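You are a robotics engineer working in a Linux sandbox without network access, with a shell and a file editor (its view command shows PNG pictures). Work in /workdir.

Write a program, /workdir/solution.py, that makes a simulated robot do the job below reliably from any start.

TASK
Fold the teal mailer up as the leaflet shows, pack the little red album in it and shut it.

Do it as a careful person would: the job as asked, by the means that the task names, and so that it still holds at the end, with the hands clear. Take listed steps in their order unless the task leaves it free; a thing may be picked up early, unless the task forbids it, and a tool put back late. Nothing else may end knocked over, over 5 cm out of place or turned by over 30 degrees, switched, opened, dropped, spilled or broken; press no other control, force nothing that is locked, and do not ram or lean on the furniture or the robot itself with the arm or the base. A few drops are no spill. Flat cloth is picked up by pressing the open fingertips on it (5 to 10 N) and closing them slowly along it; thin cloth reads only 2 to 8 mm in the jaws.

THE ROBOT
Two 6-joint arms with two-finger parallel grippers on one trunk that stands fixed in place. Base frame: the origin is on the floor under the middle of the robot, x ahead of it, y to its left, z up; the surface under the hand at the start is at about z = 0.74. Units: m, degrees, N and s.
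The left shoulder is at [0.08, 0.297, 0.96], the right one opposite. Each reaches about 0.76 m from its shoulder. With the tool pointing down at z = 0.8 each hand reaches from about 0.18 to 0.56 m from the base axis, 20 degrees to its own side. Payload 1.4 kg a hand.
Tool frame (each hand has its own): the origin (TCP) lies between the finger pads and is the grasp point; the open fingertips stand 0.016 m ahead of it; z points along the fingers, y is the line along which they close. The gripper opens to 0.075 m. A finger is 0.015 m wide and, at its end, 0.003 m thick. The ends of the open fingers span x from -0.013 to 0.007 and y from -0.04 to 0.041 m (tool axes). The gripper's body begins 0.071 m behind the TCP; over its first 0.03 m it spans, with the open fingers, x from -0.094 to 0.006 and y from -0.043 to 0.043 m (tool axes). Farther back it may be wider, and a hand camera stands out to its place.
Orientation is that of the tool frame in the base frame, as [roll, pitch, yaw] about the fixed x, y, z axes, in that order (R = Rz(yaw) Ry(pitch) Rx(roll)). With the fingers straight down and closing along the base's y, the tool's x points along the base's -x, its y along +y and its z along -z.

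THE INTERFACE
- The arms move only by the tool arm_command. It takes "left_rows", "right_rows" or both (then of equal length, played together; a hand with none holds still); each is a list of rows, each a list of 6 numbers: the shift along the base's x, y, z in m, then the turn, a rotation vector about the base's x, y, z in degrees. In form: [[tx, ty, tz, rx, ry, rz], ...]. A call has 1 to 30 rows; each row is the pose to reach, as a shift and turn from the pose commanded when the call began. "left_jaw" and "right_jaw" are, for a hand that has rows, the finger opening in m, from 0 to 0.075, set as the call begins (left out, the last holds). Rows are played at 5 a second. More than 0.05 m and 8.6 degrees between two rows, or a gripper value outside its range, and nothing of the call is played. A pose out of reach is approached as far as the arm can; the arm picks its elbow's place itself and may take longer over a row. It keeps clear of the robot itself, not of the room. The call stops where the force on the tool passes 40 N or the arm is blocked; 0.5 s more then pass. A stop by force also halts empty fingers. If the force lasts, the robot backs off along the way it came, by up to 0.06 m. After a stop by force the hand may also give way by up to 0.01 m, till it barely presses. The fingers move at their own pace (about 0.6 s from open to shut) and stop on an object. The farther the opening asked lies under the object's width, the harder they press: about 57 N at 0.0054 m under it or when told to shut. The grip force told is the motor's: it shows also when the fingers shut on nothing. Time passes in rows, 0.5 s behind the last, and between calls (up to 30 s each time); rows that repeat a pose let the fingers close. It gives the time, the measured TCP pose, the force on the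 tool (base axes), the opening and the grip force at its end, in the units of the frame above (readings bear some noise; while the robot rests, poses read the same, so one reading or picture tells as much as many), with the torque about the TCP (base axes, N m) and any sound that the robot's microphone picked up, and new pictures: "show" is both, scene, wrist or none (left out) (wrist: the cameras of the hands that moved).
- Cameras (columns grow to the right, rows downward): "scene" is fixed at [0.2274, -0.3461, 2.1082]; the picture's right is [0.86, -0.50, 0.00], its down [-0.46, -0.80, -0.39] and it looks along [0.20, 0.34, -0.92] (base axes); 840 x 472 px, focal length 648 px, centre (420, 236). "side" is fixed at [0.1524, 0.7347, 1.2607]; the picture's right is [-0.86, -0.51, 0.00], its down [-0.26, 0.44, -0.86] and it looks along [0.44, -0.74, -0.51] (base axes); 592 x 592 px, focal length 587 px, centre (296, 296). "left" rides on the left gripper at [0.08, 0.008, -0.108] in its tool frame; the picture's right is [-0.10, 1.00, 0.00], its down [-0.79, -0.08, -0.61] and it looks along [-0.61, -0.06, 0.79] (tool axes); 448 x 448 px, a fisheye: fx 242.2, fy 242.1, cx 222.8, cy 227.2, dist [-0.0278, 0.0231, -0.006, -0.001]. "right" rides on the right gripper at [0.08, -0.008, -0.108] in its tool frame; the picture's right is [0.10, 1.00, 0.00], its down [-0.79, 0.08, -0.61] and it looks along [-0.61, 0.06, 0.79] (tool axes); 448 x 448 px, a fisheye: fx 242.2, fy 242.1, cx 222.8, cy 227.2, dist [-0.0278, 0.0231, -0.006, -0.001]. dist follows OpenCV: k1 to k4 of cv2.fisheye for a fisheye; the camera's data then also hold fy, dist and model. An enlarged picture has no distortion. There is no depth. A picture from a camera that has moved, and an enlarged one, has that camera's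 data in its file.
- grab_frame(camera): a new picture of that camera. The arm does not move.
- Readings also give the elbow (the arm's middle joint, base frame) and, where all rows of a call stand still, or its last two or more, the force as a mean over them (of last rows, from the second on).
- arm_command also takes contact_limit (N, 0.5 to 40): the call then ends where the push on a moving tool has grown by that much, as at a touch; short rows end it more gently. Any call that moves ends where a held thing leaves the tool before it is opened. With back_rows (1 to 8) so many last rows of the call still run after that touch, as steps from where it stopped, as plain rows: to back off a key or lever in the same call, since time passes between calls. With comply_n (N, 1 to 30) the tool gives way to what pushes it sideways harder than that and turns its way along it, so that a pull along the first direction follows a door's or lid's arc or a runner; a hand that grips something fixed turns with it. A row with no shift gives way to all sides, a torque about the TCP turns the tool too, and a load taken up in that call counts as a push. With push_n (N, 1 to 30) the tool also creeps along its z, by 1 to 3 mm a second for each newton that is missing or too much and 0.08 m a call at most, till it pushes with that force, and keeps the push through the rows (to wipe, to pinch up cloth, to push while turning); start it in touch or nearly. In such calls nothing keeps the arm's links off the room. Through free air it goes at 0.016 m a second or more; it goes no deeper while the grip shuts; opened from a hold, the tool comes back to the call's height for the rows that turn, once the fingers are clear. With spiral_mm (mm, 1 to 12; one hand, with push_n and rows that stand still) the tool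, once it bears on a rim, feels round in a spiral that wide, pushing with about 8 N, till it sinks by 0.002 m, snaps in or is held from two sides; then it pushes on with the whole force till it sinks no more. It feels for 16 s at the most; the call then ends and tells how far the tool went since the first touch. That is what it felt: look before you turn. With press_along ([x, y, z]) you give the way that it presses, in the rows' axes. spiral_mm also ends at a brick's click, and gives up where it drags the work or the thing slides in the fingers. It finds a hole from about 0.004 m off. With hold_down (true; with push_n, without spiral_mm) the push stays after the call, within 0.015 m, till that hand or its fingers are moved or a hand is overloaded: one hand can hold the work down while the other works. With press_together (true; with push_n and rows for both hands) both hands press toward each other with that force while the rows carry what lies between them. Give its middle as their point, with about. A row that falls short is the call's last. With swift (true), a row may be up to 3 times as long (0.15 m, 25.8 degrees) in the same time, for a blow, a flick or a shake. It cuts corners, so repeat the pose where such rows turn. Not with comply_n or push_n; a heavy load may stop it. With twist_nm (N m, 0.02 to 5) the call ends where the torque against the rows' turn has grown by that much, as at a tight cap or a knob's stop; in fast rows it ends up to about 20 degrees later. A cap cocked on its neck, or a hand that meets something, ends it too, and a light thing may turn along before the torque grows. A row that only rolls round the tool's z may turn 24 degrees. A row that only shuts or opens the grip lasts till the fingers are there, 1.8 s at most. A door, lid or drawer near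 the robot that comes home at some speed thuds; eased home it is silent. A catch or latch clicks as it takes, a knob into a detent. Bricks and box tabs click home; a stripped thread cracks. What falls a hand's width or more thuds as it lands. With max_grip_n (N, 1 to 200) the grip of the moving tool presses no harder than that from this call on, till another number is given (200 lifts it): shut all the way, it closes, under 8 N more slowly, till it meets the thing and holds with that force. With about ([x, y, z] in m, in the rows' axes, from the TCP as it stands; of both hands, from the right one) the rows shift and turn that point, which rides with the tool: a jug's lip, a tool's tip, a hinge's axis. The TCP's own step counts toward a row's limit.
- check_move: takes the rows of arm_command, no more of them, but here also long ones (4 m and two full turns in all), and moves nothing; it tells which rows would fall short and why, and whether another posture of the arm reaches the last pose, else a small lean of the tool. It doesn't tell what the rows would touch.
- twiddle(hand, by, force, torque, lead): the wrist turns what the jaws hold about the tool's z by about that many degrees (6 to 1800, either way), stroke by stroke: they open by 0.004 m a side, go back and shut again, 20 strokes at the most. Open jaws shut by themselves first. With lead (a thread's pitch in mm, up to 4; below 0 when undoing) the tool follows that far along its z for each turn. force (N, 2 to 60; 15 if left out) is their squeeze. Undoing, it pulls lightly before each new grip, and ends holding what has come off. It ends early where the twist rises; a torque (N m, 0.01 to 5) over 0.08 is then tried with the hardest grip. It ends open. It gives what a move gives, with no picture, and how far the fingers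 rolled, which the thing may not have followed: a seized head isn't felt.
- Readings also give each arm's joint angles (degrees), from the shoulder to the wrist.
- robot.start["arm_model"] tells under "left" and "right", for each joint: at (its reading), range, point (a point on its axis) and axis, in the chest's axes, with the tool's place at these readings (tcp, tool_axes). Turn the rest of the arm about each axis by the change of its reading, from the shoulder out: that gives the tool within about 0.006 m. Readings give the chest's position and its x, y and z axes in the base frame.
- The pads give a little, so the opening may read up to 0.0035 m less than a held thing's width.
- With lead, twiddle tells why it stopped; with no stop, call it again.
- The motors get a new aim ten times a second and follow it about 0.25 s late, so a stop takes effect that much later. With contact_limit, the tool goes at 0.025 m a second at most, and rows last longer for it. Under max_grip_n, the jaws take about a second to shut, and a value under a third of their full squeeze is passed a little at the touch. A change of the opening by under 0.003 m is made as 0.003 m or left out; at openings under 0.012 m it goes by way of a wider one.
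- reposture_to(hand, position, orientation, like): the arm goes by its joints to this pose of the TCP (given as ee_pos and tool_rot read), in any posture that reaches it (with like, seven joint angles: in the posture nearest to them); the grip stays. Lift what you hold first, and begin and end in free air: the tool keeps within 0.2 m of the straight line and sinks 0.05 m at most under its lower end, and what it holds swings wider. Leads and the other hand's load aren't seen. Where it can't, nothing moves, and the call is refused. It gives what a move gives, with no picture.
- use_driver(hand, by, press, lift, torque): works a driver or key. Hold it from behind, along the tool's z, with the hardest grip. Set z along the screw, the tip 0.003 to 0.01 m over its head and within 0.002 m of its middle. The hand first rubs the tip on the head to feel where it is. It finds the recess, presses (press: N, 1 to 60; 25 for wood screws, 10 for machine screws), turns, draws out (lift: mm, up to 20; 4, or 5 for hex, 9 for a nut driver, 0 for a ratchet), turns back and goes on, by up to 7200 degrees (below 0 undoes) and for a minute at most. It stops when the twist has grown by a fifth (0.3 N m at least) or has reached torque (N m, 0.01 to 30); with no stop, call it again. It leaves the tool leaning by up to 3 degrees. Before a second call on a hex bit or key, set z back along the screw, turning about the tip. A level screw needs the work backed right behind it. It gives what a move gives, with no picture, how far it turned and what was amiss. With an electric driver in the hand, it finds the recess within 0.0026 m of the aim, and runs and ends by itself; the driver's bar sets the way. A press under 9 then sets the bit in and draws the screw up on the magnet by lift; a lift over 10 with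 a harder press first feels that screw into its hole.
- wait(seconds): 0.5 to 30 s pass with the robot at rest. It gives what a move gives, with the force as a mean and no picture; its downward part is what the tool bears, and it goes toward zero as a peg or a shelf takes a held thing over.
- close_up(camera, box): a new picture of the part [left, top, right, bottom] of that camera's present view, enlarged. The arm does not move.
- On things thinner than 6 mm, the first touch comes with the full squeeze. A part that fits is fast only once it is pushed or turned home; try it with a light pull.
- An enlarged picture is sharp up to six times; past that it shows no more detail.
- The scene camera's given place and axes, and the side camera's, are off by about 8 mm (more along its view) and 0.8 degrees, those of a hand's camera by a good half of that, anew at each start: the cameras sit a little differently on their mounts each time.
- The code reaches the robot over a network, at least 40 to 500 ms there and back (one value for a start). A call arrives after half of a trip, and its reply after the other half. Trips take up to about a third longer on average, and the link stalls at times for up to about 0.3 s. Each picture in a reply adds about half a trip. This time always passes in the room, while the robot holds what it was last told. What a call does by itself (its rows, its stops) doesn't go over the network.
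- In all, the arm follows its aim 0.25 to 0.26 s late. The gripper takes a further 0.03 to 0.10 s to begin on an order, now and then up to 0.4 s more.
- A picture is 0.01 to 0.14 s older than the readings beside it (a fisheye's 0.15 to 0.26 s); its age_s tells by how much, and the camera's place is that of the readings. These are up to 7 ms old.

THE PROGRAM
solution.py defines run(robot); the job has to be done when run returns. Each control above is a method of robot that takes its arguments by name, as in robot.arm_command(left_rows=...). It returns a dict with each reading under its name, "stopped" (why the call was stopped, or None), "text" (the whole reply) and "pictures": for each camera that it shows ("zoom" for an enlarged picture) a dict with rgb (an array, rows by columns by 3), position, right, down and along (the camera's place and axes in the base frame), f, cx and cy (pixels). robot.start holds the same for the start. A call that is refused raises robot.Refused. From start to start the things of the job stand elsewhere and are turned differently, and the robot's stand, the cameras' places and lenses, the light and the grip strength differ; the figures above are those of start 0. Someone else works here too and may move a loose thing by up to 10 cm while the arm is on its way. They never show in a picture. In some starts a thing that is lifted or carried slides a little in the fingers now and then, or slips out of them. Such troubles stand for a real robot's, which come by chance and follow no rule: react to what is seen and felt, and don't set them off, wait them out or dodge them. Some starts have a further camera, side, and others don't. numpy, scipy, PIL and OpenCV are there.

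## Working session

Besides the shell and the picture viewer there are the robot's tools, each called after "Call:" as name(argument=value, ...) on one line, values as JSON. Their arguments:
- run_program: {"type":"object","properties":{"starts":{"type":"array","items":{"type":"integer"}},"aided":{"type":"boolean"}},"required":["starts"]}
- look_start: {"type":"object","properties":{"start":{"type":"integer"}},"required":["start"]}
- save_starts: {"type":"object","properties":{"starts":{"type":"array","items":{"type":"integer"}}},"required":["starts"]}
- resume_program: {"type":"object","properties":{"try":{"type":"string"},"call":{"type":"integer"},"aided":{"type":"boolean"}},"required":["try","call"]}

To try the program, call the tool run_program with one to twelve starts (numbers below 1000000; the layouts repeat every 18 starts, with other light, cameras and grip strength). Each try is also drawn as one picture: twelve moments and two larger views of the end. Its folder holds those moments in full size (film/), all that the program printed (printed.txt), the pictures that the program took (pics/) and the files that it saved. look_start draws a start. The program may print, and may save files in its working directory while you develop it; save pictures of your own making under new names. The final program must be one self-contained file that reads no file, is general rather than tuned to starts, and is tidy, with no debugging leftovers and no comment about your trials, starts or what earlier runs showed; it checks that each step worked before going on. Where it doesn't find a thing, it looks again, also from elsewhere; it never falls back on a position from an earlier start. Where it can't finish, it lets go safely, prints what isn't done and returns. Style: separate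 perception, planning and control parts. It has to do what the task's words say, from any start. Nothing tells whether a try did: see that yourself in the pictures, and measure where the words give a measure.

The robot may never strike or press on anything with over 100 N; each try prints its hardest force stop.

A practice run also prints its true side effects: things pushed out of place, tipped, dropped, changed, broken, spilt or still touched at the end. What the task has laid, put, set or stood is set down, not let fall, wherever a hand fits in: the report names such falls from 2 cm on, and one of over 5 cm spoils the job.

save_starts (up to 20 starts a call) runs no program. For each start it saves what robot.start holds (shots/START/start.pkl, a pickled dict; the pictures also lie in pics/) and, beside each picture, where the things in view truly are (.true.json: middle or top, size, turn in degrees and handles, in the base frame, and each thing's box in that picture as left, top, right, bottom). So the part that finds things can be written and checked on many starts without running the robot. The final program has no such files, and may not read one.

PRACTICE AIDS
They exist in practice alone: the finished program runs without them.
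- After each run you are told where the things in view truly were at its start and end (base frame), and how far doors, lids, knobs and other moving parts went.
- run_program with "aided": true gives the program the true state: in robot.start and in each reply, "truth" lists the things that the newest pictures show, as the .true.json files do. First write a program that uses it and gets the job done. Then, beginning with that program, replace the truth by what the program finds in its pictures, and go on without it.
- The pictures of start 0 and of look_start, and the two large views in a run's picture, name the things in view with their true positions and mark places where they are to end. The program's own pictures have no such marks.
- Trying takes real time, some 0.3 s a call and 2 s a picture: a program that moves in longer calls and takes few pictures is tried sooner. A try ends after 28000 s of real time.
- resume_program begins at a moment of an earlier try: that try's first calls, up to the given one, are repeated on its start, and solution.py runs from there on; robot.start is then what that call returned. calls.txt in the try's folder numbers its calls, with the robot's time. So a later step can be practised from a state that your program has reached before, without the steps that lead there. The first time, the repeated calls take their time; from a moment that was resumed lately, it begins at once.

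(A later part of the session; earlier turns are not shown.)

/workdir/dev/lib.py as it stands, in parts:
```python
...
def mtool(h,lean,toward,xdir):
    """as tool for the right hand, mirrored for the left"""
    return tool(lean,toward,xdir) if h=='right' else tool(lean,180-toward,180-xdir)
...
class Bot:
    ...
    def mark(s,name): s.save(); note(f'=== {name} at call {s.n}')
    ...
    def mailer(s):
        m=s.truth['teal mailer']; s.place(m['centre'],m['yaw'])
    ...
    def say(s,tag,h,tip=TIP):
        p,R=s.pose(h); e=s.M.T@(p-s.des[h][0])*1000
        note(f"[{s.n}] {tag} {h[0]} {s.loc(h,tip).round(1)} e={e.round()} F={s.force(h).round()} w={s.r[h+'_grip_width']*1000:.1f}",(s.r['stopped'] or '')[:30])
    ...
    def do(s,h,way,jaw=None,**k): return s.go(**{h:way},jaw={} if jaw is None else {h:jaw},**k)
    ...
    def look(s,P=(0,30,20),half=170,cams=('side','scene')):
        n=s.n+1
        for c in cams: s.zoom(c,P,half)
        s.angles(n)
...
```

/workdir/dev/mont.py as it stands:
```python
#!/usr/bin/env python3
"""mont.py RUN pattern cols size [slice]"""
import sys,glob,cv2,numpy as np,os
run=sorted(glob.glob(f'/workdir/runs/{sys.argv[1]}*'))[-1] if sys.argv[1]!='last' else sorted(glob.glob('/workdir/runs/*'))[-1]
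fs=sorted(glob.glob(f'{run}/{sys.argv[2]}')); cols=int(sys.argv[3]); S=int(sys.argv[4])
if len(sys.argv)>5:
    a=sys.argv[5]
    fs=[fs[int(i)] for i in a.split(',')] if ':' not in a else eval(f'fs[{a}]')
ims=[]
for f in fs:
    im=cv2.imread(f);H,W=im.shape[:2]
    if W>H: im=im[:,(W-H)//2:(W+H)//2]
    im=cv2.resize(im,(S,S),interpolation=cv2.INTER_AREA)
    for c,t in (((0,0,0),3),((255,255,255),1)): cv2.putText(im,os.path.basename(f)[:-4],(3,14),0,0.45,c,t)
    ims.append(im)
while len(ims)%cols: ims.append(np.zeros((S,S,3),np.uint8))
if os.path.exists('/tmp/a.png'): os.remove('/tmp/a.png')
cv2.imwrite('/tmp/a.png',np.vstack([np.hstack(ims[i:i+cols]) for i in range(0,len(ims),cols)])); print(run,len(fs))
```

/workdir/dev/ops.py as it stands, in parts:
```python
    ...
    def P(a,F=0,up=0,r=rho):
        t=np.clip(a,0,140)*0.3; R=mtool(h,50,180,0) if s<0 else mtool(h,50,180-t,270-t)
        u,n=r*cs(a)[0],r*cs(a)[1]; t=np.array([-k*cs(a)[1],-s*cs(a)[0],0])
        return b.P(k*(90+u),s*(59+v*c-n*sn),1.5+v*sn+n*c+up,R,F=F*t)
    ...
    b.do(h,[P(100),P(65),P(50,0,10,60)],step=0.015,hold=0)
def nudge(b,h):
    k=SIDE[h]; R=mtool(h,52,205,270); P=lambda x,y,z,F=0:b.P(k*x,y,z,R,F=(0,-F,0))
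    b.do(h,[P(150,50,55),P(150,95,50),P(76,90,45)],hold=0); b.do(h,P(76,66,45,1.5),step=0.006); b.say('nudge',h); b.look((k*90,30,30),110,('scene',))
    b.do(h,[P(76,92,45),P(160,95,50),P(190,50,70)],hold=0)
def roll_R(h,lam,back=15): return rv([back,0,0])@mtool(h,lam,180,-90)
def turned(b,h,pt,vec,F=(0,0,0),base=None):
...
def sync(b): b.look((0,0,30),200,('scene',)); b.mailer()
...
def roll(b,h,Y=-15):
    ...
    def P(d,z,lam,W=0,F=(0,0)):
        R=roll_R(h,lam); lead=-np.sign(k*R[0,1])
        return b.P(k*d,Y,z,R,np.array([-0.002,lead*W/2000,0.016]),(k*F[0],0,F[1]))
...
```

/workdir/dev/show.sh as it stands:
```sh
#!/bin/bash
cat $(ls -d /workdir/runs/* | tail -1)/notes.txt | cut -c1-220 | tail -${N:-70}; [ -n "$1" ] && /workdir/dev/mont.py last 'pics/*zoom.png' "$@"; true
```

View /tmp/a.png

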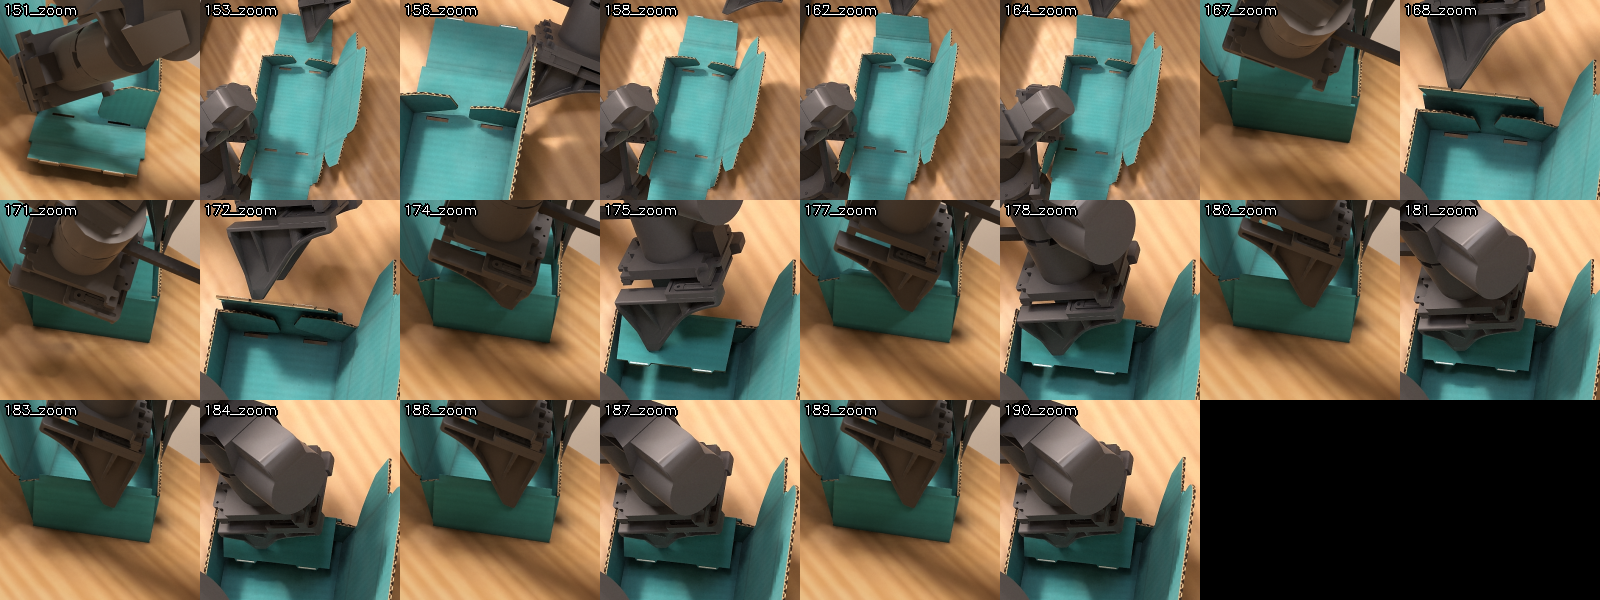

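```bash
cd /workdir; python3 - <<'EOF'
s=open('dev/ops.py').read()
a=s.index("def nudge("); e=s.index("def roll_R(")
s=s[:a]+'''def nudge(b,h):
    k=SIDE[h]; R=mtool(h,55,180,270); P=lambda x,y,z,F=0:b.P(k*x,y,z,R,F=(0,-F,0))
    b.do(h,[P(165,50,90),P(165,125,100),P(108,125,100)],hold=0); b.do(h,P(108,58,105,1),step=0.01); b.say('nudge',h); b.look((k*90,30,60),130,('scene',))
    b.do(h,[P(108,105,105),P(170,105,105),P(200,30,80)],hold=0)
'''+s[e:]
open('dev/ops.py','w').write(s)
EOF
cat > solution.py <<'EOF'
import sys; sys.path.insert(0,'/workdir/dev')
from ops import *
def run(robot):
    b=Bot(robot,('042_start14',116)); b.mailer()
    b.shape=dict(bw=70,fw=80,lbe=85,lfe=85); nudge(b,'left'); sync(b); b.mark('ears')
    roll(b,'left')
EOF
dev/dry.py 14 | grep -v "{'r:fw': .}"
```

```text
call 147: {'l:lfe': 5, 'r:fw': 2}
dry ok 152 calls
```

Call:
resume_program(try="042_start14", call=116, aided=true)

```text
start 14: the program ran to its end; ended at 413 s after 36 calls; force stops 0; side effects: swap box front is still touched; swap box left inner is still touched; picture: runs/043_start14/film.png
truly, at the start (base frame, m): teal mailer middle [0.43, 0.047, 0.741], turned -79.0 degrees; little red album middle [0.632, -0.148, 0.751], turned -163.0 degrees; teal mailer inside top [0.434, 0.048, 0.743], turned -79.0 degrees; teal mailer left front ear middle [0.326, 0.145, 0.741], turned to -0.0 degrees (shut 90.0, open 0.0); teal mailer front wall middle [0.347, 0.031, 0.741], turned to 0.0 degrees (shut 90.0, open 0.0); teal mailer left outer wall middle [0.408, 0.165, 0.741], turned to -0.0 degrees (shut 90.0, open 0.0); teal mailer left wall top middle [0.402, 0.194, 0.741], turned to 0.0 degrees (shut 90.0, open 0.0); teal mailer left inner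 wall middle [0.397, 0.223, 0.741], turned to 0.0 degrees (shut 90.0, open 0.0); teal mailer right front ear middle [0.369, -0.083, 0.741], turned to -0.0 degrees (shut 90.0, open 0.0); teal mailer left back ear middle [0.491, 0.177, 0.741], turned to 0.0 degrees (shut 90.0, open 0.0); teal mailer back wall middle [0.515, 0.063, 0.741], turned to -0.0 degrees (shut 90.0, open 0.0); teal mailer right outer wall middle [0.453, -0.071, 0.741], turned to -0.0 degrees (shut 90.0, open 0.0); teal mailer right wall top middle [0.458, -0.1, 0.741], turned to 0.0 degrees (shut 90.0, open 0.0); teal mailer right back ear middle [0.535, -0.051, 0.741], turned to 0.0 degrees (shut 90.0, open 0.0); teal mailer right inner wall middle [0.464, -0.129, 0.741], turned to 0.0 degrees (shut 90.0, open 0.0); teal mailer left lid wing middle [0.579, 0.178, 0.741], turned to 0.0 degrees (shut 90.0, open 0.0)
truly, at the end (base frame, m): teal mailer middle [0.372, 0.041, 0.741], turned -85.0 degrees; little red album middle [0.632, -0.148, 0.751], turned -163.0 degrees; teal mailer inside top [0.376, 0.041, 0.743], turned -85.0 degrees; teal mailer left front ear middle [0.329, 0.128, 0.769], turned to 89.3 degrees (shut 90.0, open 0.0); teal mailer left inner wall middle [0.365, 0.115, 0.772], turned to 61.3 degrees (shut 90.0, open 0.0); teal mailer left outer wall middle [0.364, 0.134, 0.768], turned to 88.3 degrees (shut 90.0, open 0.0); teal mailer left wall top middle [0.364, 0.132, 0.795], turned to 90.4 degrees (shut 90.0, open 0.0); teal mailer front wall middle [0.311, 0.036, 0.768], turned to 85.7 degrees (shut 90.0, open 0.0); teal mailer left back ear middle [0.399, 0.134, 0.769], turned to 89.3 degrees (shut 90.0, open 0.0); teal mailer right front ear middle [0.316, -0.08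, 0.766], turned to -12.0 degrees (shut 90.0, open 0.0); teal mailer right outer wall middle [0.382, -0.079, 0.742], turned to 0.9 degrees (shut 90.0, open 0.0); teal mailer back wall middle [0.433, 0.046, 0.768], turned to 85.3 degrees (shut 90.0, open 0.0); teal mailer left lid wing middle [0.43, 0.147, 0.853], turned to 1.4 degrees (shut 90.0, open 0.0); teal mailer right wall top middle [0.385, -0.109, 0.742], turned to 1.3 degrees (shut 90.0, open 0.0); teal mailer right back ear middle [0.443, -0.069, 0.767], turned to -0.8 degrees (shut 90.0, open 0.0); teal mailer lid middle [0.439, 0.046, 0.852], turned to 0.9 degrees (shut 90.0, open 0.0)
truly, parts that move: teal mailer left front ear turns from 90 (shut) to 0 (open) degrees: -0 at the start, -0 to 90 on the way, 89.3 at the end; teal mailer front wall turns from 90 (shut) to 0 (open) degrees: 0 at the start, 0 to 85.7 on the way, 85.7 at the end; teal mailer left outer wall turns from 90 (shut) to 0 (open) degrees: -0 at the start, -0 to 90.5 on the way, 88.3 at the end; teal mailer left wall top turns from 90 (shut) to 0 (open) degrees: 0 at the start, 0 to 96.7 on the way, 90.4 at the end; teal mailer left inner wall turns from 90 (shut) to 0 (open) degrees: 0 at the start, 0 to 69.6 on the way, 61.3 at the end; teal mailer right front ear turns from 90 (shut) to 0 (open) degrees: -0 at the start, -12.1 to -0 on the way, -12 at the end; teal mailer left back ear turns from 90 (shut) to 0 (open) degrees: 0 at the start, -0.8 to 144.3 on the way, 89.3 at the end; teal mailer back wall turns from 90 (shut) to 0 (open) degrees: -0 at the start, -0 to 92.3 on the way, 85.3 at the end
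```

```bash
cd /workdir; dev/show.sh 8 200 -12:
```

```text
[118] nudge l [-110.6   54.9  102.4] e=[-3. -3. -2.] F=[-0.  3. -1.] w=0.0 
       bw=92 fw=83 lbe=86 lfe=81 llw=4 lwt=15 l=2 rfe=-12 [0. 0. 7.] 0 5
       bw=81 fw=78 lbe=86 lfe=81 llw=2 lwt=15 rfe=-12 [0. 0. 2.] 0 0
=== ears at call 121
       bw=81 fw=80 lbe=86 lfe=81 liw=7 llw=2 low=22 lwt=27 rfe=-12 [-1.  4.  4.] 0 2
       bw=81 fw=86 lbe=86 lfe=81 liw=7 llw=2 low=23 lwt=27 rfe=-12 [-1.  0.  2.] 0 0
       bw=81 fw=86 lbe=86 lfe=87 liw=6 llw=2 low=74 lwt=26 rfe=-12 [0. 0. 1.] 0 0
       bw=80 fw=86 lbe=88 lfe=88 liw=5 llw=2 low=83 lwt=22 rfe=-12 [0. 0. 1.] 0 0
=== flap raised at call 134
[135] over l [-72.7 -13.7  45.3] e=[ 3. -1. -1.] F=[-1. -2.  3.] w=52.0 
       bw=82 fw=86 lbe=94 lfe=90 liw=14 llw=2 low=90 lwt=73 rfe=-12 [0. 0. 1.] 0 0
[138] down l [-75.5 -13.9  31.7] e=[ 1. -0. -1.] F=[-2. -2.  3.] w=45.1 
       bw=83 fw=86 lbe=95 lfe=90 liw=33 llw=2 low=90 lwt=83 rfe=-12 [0. 1. 1.] 0 0
[141] down l [-80.9 -13.5  25.3] e=[-0.  1.  0.] F=[-2. -1.  3.] w=33.1 
       bw=86 fw=86 lbe=90 lfe=90 liw=44 llw=2 low=90 lwt=95 rfe=-12 [0. 1. 1.] 0 0
=== straddle at call 143
   ! 144 ['stopped in row 3 (left hand): the held thing left the tool; the commanded pose is now the measured one']
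       bw=86 fw=86 lbe=89 lfe=89 liw=63 low=89 lwt=97 rfe=-12 [0. 1. 1.] 0 0
[147] squeeze l [-88.  -13.6  25.1] e=[2. 2. 5.] F=[-3. -1. 11.] w=17.9 
       bw=85 fw=86 lbe=89 lfe=89 liw=70 low=89 lwt=92 rfe=-12 [0. 1. 1.] 0 0
=== squeeze at call 149
       bw=85 fw=86 lbe=89 lfe=89 liw=61 low=88 lwt=90 rfe=-12 [0. 1. 1.] 0 0
/workdir/runs/043_start14 12
```

View /tmp/a.png

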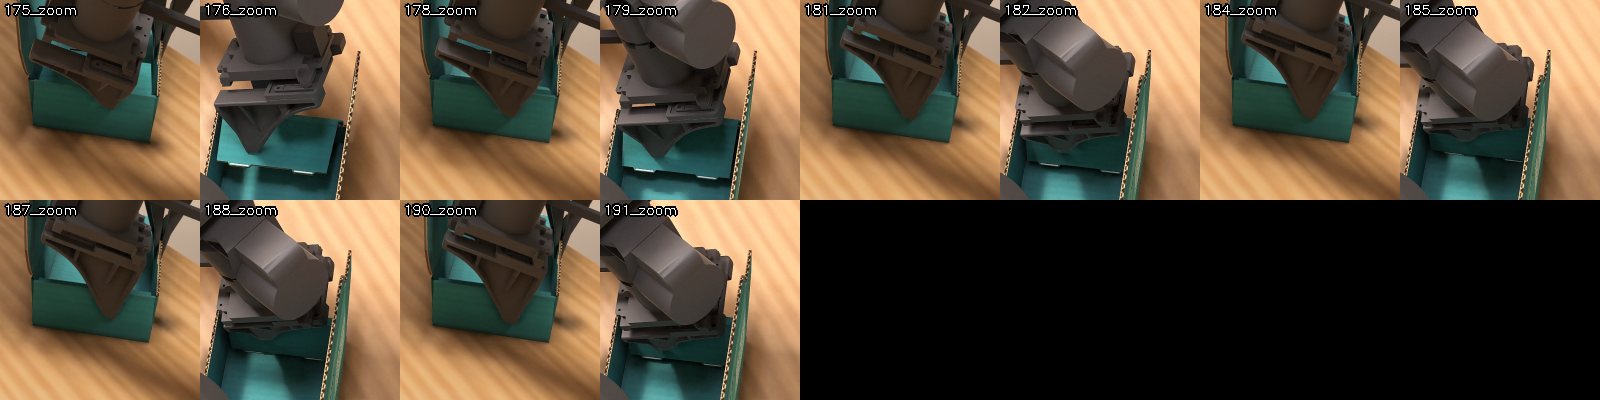

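```bash
cd /workdir; cat dev/ops.py; echo ------; cat solution.py
```

```text
from lib import *
WORK=(np.array([0.38,0.07]),-80.)
def drag(b):
    spots={'left':(-125,-20),'right':(115,-40)}
    R={h:b.M@mtool(h,25,160,-60) for h in HANDS}
    def pose(h,z,c,yaw,F):
        p=np.array([*c,0.74])+Rz(yaw)@np.array([*spots[h],z])/1000
        out=np.degrees(np.arctan2(*(p-BASE[h])[1::-1])); R=tool(20,out,out+180)
        return p-R@TIP,R,np.array(F,float)
    c,yaw=b.c[:2].copy(),b.yaw
    b.go(**{h:pose(h,70,c,yaw,(0,0,0)) for h in HANDS},jaw=dict(left=0,right=0))
    b.go(**{h:[pose(h,3,c,yaw,(0,0,0)),pose(h,3,c,yaw,(0,0,-8))] for h in HANDS},step=0.012)
    for h in HANDS: b.say('press',h)
    n=int(max(np.linalg.norm(WORK[0]-c)/0.02,abs(WORK[1]-yaw)/8))+1
    way={}
    for h in HANDS:
        ps=[pose(h,3,c+(WORK[0]-c)*t,yaw+(WORK[1]-yaw)*t,(0,0,-8)) for t in np.linspace(0,1,n+1)]
        way[h]=[(p[0],p[1],p[2]+3.5*unit((p[0]-o[0])*[1,1,0])) for o,p in zip(ps,ps[1:])]
    b.place(*WORK); b.go(**way,step=0.01)
    for h in HANDS: b.say('dragged',h)
    b.go(**{h:[pose(h,3,*WORK,(0,0,-4)),pose(h,60,*WORK,(0,0,0))] for h in HANDS},step=0.012)
    b.look(cams=('scene',)); b.mailer(); b.mark('drag')
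def press(b,h,x,y,R,F=14,z=3):
    b.do(h,b.P(x,y,z+45,R),jaw=0.0); b.do(h,[b.P(x,y,z,R),b.P(x,y,z,R,F=(0,0,-F))],step=0.012); b.mem['hold'+h]=(x,y,z,R); b.say('hold',h)
def unpress(b,h,up=45):
    x,y,z,R=b.mem['hold'+h]; b.do(h,[b.P(x,y,z,R),b.P(x,y,z+up,R)],step=0.015)



def az(v): return np.degrees(np.arctan2(v[1],v[0]))
def park(b,h):
    p=np.array([0.30,-0.25 if h=='right' else 0.37,0.90]); a=az(p-BASE[h])
    b.do(h,(p,tool(0,0,a+180)),step=0.04,turn=8,hold=0)
cs=lambda a:(np.cos(np.radians(a)),np.sin(np.radians(a)))
def pad(W): return np.array([-0.002,W/2,0.016])
def flap_pose(b,lean,W):
    R=tool(lean,0,-90)
    return lambda d,z,f=0,n=0:b.P(-d,0,z,R,pad(W),(f,0,-n))
def slide(b,P,W,a,e,F):
    h='left'; b.mem['at'+h]=pad(W)
    b.do(h,P(a,30),jaw=W); b.do(h,[P(a,0),P(a,0,0,9)],step=0.01); b.say('stand',h,pad(W))
    z0=b.loc(h,pad(W))[2]
    b.do(h,P(e,z0,F,9),step=0.004)
    b.do(h,P(e,z0,F,1),ramp=12); b.say('ramp',h,pad(W))
    b.do(h,P(e,z0+4,F),ramp=10); b.say('ramp',h,pad(W))
    return z0
def flap_up(b):
    h='left'; W=0.04; P=flap_pose(b,12,W); F=6; look=lambda:b.look((-180,0,25),70,('side',))
    press(b,'right',-30,0,tool(40,190,280),F=13)
    z0=slide(b,P,W,214,204,F); d=-b.loc(h,pad(W))[0]
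    arc=lambda t:P(d+58*(cs(t)[0]-1),z0+60*cs(t)[1],F*cs(t)[0],F*cs(t)[1])
    b.do(h,[arc(t) for t in (15,30,45,55,65)],step=0.004,hold=6); b.say('arc',h,pad(W)); look()
    b.do(h,[P(d-33,z0+58),P(d-20,z0+66),P(230,60)],step=0.01); look(); b.mark('flap_up')
def flap_pinch(b):
    h='left'; W=0.04; P=flap_pose(b,52,W); look=lambda:b.look((-180,0,25),70,('side',)); b.mem.pop('at'+h)
    b.do(h,[P(222,25),P(208,8),P(178,8)],step=0.01,turn=8); b.say('scoop',h,pad(W))
    b.do(h,flap_pose(b,52,0.003)(173,18),jaw=0.0,ramp=3,hold=3); b.say('pinch',h); look(); b.mark('flap_pinch')
def wall_R(h,th,g): return rv([90-th,0,0])@mtool(h,g,180,0)
def wall_grip(b,h,th,x,g,F=(0,0,0),v=41,back=0):
    c,s=cs(th); R=wall_R(h,th,g)
    return b.P(x,-59-v*c,1.5+v*s,R,np.array([0,0,back/1000]),F)
def front(b):
    h='right'; unpress(b,h,30); RR=wall_R(h,50,35)
    b.do(h,[b.P(120,-60,110,tool(40,150,0)),b.P(35,-78,72,RR,TIP+[0,0,0.05])],jaw=0.07)
    b.do('left',b.P(-172,0,96,rv([-20,0,0])@tool(55,0,-90)),step=0.012); b.look((-30,-30,50),170); b.mark('lifted')
    b.do(h,b.P(35,-78,72,RR),step=0.012); b.do(h,b.P(35,-78,72,RR),jaw=0.0,hold=4); b.say('pinch',h); b.look((-30,-30,50),170)
    b.do('left',b.P(-172,0,96,rv([-20,0,0])@tool(55,0,-90)),jaw=0.04)
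    b.go(left=[b.P(-235,0,120,tool(50,0,-90))],right=[wall_grip(b,h,65,44,35)],step=0.012)
    b.do(h,[wall_grip(b,h,t,44,35,(0,0,-2)) for t in (80,105)]); b.say('fold',h); b.look((0,-40,30),150)
    b.do(h,[wall_grip(b,h,t,44,35) for t in (80,55)]); b.do(h,wall_grip(b,h,55,44,35),jaw=0.03,hold=3); b.look((0,-40,30),150); b.mark('front')
def back_grip(b,th,u,v,g,F=(0,0,0),back=0,pitch=0,lift=0):
    """left hand on the back wall's corner or ear; th is the crease angle, pitch that of the base about the front hinge"""
    c,s=cs(th); V=np.array([0,c,s]); X=np.array([1.,0,0]); cg,sg=cs(g); T=rv([pitch,0,0]); o=np.array([0,-59,1.5])
    p=T@(np.array([-u,59,1.5])+v*V-o)+o+[0,0,lift]
    return b.P(*p,T@frame(sg*X-cg*V,cg*X+sg*V),TIP+[0,0,back/1000],F)
def swing_grip(b,beta,th,x=44,g=35,v=41,F=(0,0,0)):
    """right hand on the front wall, the base raised by beta about the back hinge"""
    c,s=cs(th); T=rv([-beta,0,0]); o=np.array([0,59,1.5])
    return b.P(*(T@(np.array([x,-59-v*c,1.5+v*s])-o)+o),T@wall_R('right',th,g),np.zeros(3),F)
def swing(b):
    h='right'; V=35; G=lambda be,th,**k:swing_grip(b,be,th,v=V,**k)
    b.do('left',b.P(-172,0,96,rv([-20,0,0])@tool(55,0,-90)),jaw=0.04)
    b.do('left',b.P(-235,0,120,tool(50,0,-90)),hold=0); b.place((0.36,0.04),-85)
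    b.do(h,G(25,28),step=0.012); b.look((0,20,30),170,('scene',)); b.mark('tilted')
    RL=tool(30,-35,175)
    b.do('left',b.P(-150,70,130,RL),jaw=0.0,hold=0)
    press(b,'left',-75,88,RL,F=13)
    b.do(h,[G(50,28),G(70,25),G(78,22)],step=0.012,hold=6); b.say('swing',h); b.look((0,40,50),150)
    b.do(h,[G(60,25),G(42,28)],step=0.012); unpress(b,'left'); b.do('left',b.P(-170,70,130,RL),hold=0); b.look((0,40,50),170); b.mark('swung')
    b.do(h,[G(20,35),G(0,50)],step=0.012); b.look((0,40,50),170); b.mark('lowered')
def wing_grip(b,ph,g,side,u=103,v=122,F=(0,0,0),back=0):
    """left hand on the left lid wing, the lid in line with the back wall at elevation ph"""
    c,s=cs(ph); V=np.array([0,c,s]); X=np.array([1.,0,0]); cg,sg=cs(g)
    return b.P(*(np.array([-u,59,1.5])+v*V),frame(sg*X-cg*V,side*(cg*X+sg*V)),np.array([0,0,back/1000]),F)
def carry(b,c,yaw,poses,n=None):
    """waypoints that take the mailer to c,yaw while poses(t) changes the grips"""
    c0,y0=b.c[:2].copy(),b.yaw; n=n or int(max(abs(yaw-y0)/10,np.linalg.norm(np.array(c)-c0)/0.03))+1; way={}
    for t in np.linspace(0,1,n+1)[1:]:
        b.place(c0+(np.array(c)-c0)*t,y0+(yaw-y0)*t)
        for h,w in poses(t).items(): way.setdefault(h,[]).append(w)
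    return way
def back_over(b):
    V=35; G=lambda be,th,F=(0,0,0):swing_grip(b,be,th,v=V,F=F); Wg=lambda ph,**k:wing_grip(b,ph,55,-1,**k)
    look=lambda:b.look((0,30,70),190)
    b.go(**carry(b,(0.35,0.03),-55,lambda t:dict(right=G(0,76)))); look(); b.mark('turned')
    b.do('left',Wg(33,back=70),jaw=0.07,turn=8); b.do('left',Wg(33),step=0.012); b.do('left',Wg(33),jaw=0.0,hold=4); b.say('wing','left'); look(); b.mark('wing')
    def push(ph,along,normal): c,s=cs(ph); return np.array([0,-along*c-normal*s,-along*s+normal*c])
    b.go(**carry(b,(0.35,0.03),-80,lambda t:dict(left=Wg(33+57*t,F=push(33+57*t,3,t)),right=G(0,76)),6),step=0.015)
    b.go(**carry(b,(0.35,0.03),-80,lambda t:dict(left=Wg(90+23*t,F=push(90+23*t,3,1+1.5*t)),right=G(43*t,76-38*t,(0,4*t,0))),4),step=0.012,hold=4); b.say('over','left'); b.say('over','right'); look()
    b.call('wait',seconds=30); b.call('wait',seconds=30); look(); b.mark('back_over')
    b.go(**carry(b,(0.35,0.03),-80,lambda t:dict(left=Wg(113-15*t),right=G(43-43*t,38+42*t)),4),step=0.015)
    b.do('left',Wg(94),jaw=0.07,ramp=3); b.do('left',Wg(92,back=60)); look(); b.mark('walls')
def ear(b,h,s,th,end=128,rho=38,v=25):
    """push an ear over; s=-1 front, +1 back"""
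    k=SIDE[h]; c,sn=cs(th)
    def P(a,F=0,up=0,r=rho):
        t=np.clip(a,0,140)*0.3; R=mtool(h,50,180,0) if s<0 else mtool(h,50,180-t,270-t)
        u,n=r*cs(a)[0],r*cs(a)[1]; t=np.array([-k*cs(a)[1],-s*cs(a)[0],0])
        return b.P(k*(90+u),s*(59+v*c-n*sn),1.5+v*sn+n*c+up,R,F=F*t)
    b.do(h,[P(-25,0,45,85),P(-25,0,5,72),P(-30,0,0,47)],jaw=0.0,hold=0,turn=8)
    b.do(h,[P(a,max(0,a)/end*1.5) for a in np.linspace(0,end,8)],step=0.012,hold=2); b.call('wait',seconds=15); b.say('ear',h); b.look((k*90,0,30),110,('side',) if k<0 else ('scene',))
    b.do(h,[P(100),P(65),P(50,0,10,60)],step=0.015,hold=0)
def nudge(b,h):
    k=SIDE[h]; R=mtool(h,55,180,270); P=lambda x,y,z,F=0:b.P(k*x,y,z,R,F=(0,-F,0))
    b.do(h,[P(165,50,90),P(165,125,100),P(108,125,100)],hold=0); b.do(h,P(108,58,105,1),step=0.01); b.say('nudge',h); b.look((k*90,30,60),130,('scene',))
    b.do(h,[P(108,105,105),P(170,105,105),P(200,30,80)],hold=0)
def roll_R(h,lam,back=15): return rv([back,0,0])@mtool(h,lam,180,-90)
def turned(b,h,pt,vec,F=(0,0,0),base=None):
    p,R=base or b.des[h]; o=b.c+b.M@np.array(pt)/1000; T=rv(b.M@np.array(vec,float)); return o+T@(p-o),T@R,b.M@np.array(F,float)
def ang(b,k): return b.truth[k]['now']
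def sync(b): b.look((0,0,30),200,('scene',)); b.mailer()
def set_wall(b,h,th,F=4):
    b.do(h,turned(b,h,(0,-59,1.5),(ang(b,'front wall')-th,0,0),(0,0,-F))); sync(b)
def roll(b,h,Y=-15):
    k=SIDE[h]; o=OTHER[h]; look=lambda:b.look((k*100,0,45),100,('side','scene'))
    def P(d,z,lam,W=0,F=(0,0)):
        R=roll_R(h,lam); lead=-np.sign(k*R[0,1])
        return b.P(k*d,Y,z,R,np.array([-0.002,lead*W/2000,0.016]),(k*F[0],0,F[1]))
    flat=b.des[o]
    b.go(**{h:[P(228,45,50),P(228,10,50)],o:turned(b,o,(-k*93,0,0),(0,-k*9,0))},jaw={h:0.0},turn=8,hold=0)
    b.do(h,P(172,14,50),step=0.012,hold=0)
    b.go(**{h:[P(93+85*cs(a)[0],1.5+85*cs(a)[1],50) for a in (20,35)],o:(*flat,np.array([0,0,-4.]))},step=0.012); sync(b); set_wall(b,o,88)
    b.do(h,[P(93+85*cs(a)[0],1.5+85*cs(a)[1],50) for a in (55,75,88)],step=0.012); look(); b.mailer()
    b.do(h,P(92,82,45,30),jaw=0.030,ramp=2); b.do(h,P(90,84,45,52),jaw=0.052,ramp=2); look(); b.mark('flap raised')
    b.do(h,[P(64,79,42,52,(-1,-1)),P(52,56,25,52,(-1,-2))],step=0.008); b.say('over',h); look()
    b.do(h,P(55,38,15,45,(0,-2)),jaw=0.045,step=0.008); b.say('down',h); look()
    b.do(h,P(64,26,5,33,(0,-1)),jaw=0.033,step=0.008); b.say('down',h); look(); b.mark('straddle')
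    b.do(h,P(78,22,0,20),jaw=0.02,ramp=3); look()
    b.do(h,P(85,20,0,10),jaw=0.0,ramp=3,hold=5); b.say('squeeze',h); look(); b.mark('squeeze')
    b.do(h,P(75,20,0,30),jaw=0.03,hold=3); look()
------
import sys; sys.path.insert(0,'/workdir/dev')
from ops import *
def run(robot):
    b=Bot(robot,('042_start14',116)); b.mailer()
    b.shape=dict(bw=70,fw=80,lbe=85,lfe=85); nudge(b,'left'); sync(b); b.mark('ears')
    roll(b,'left')
```

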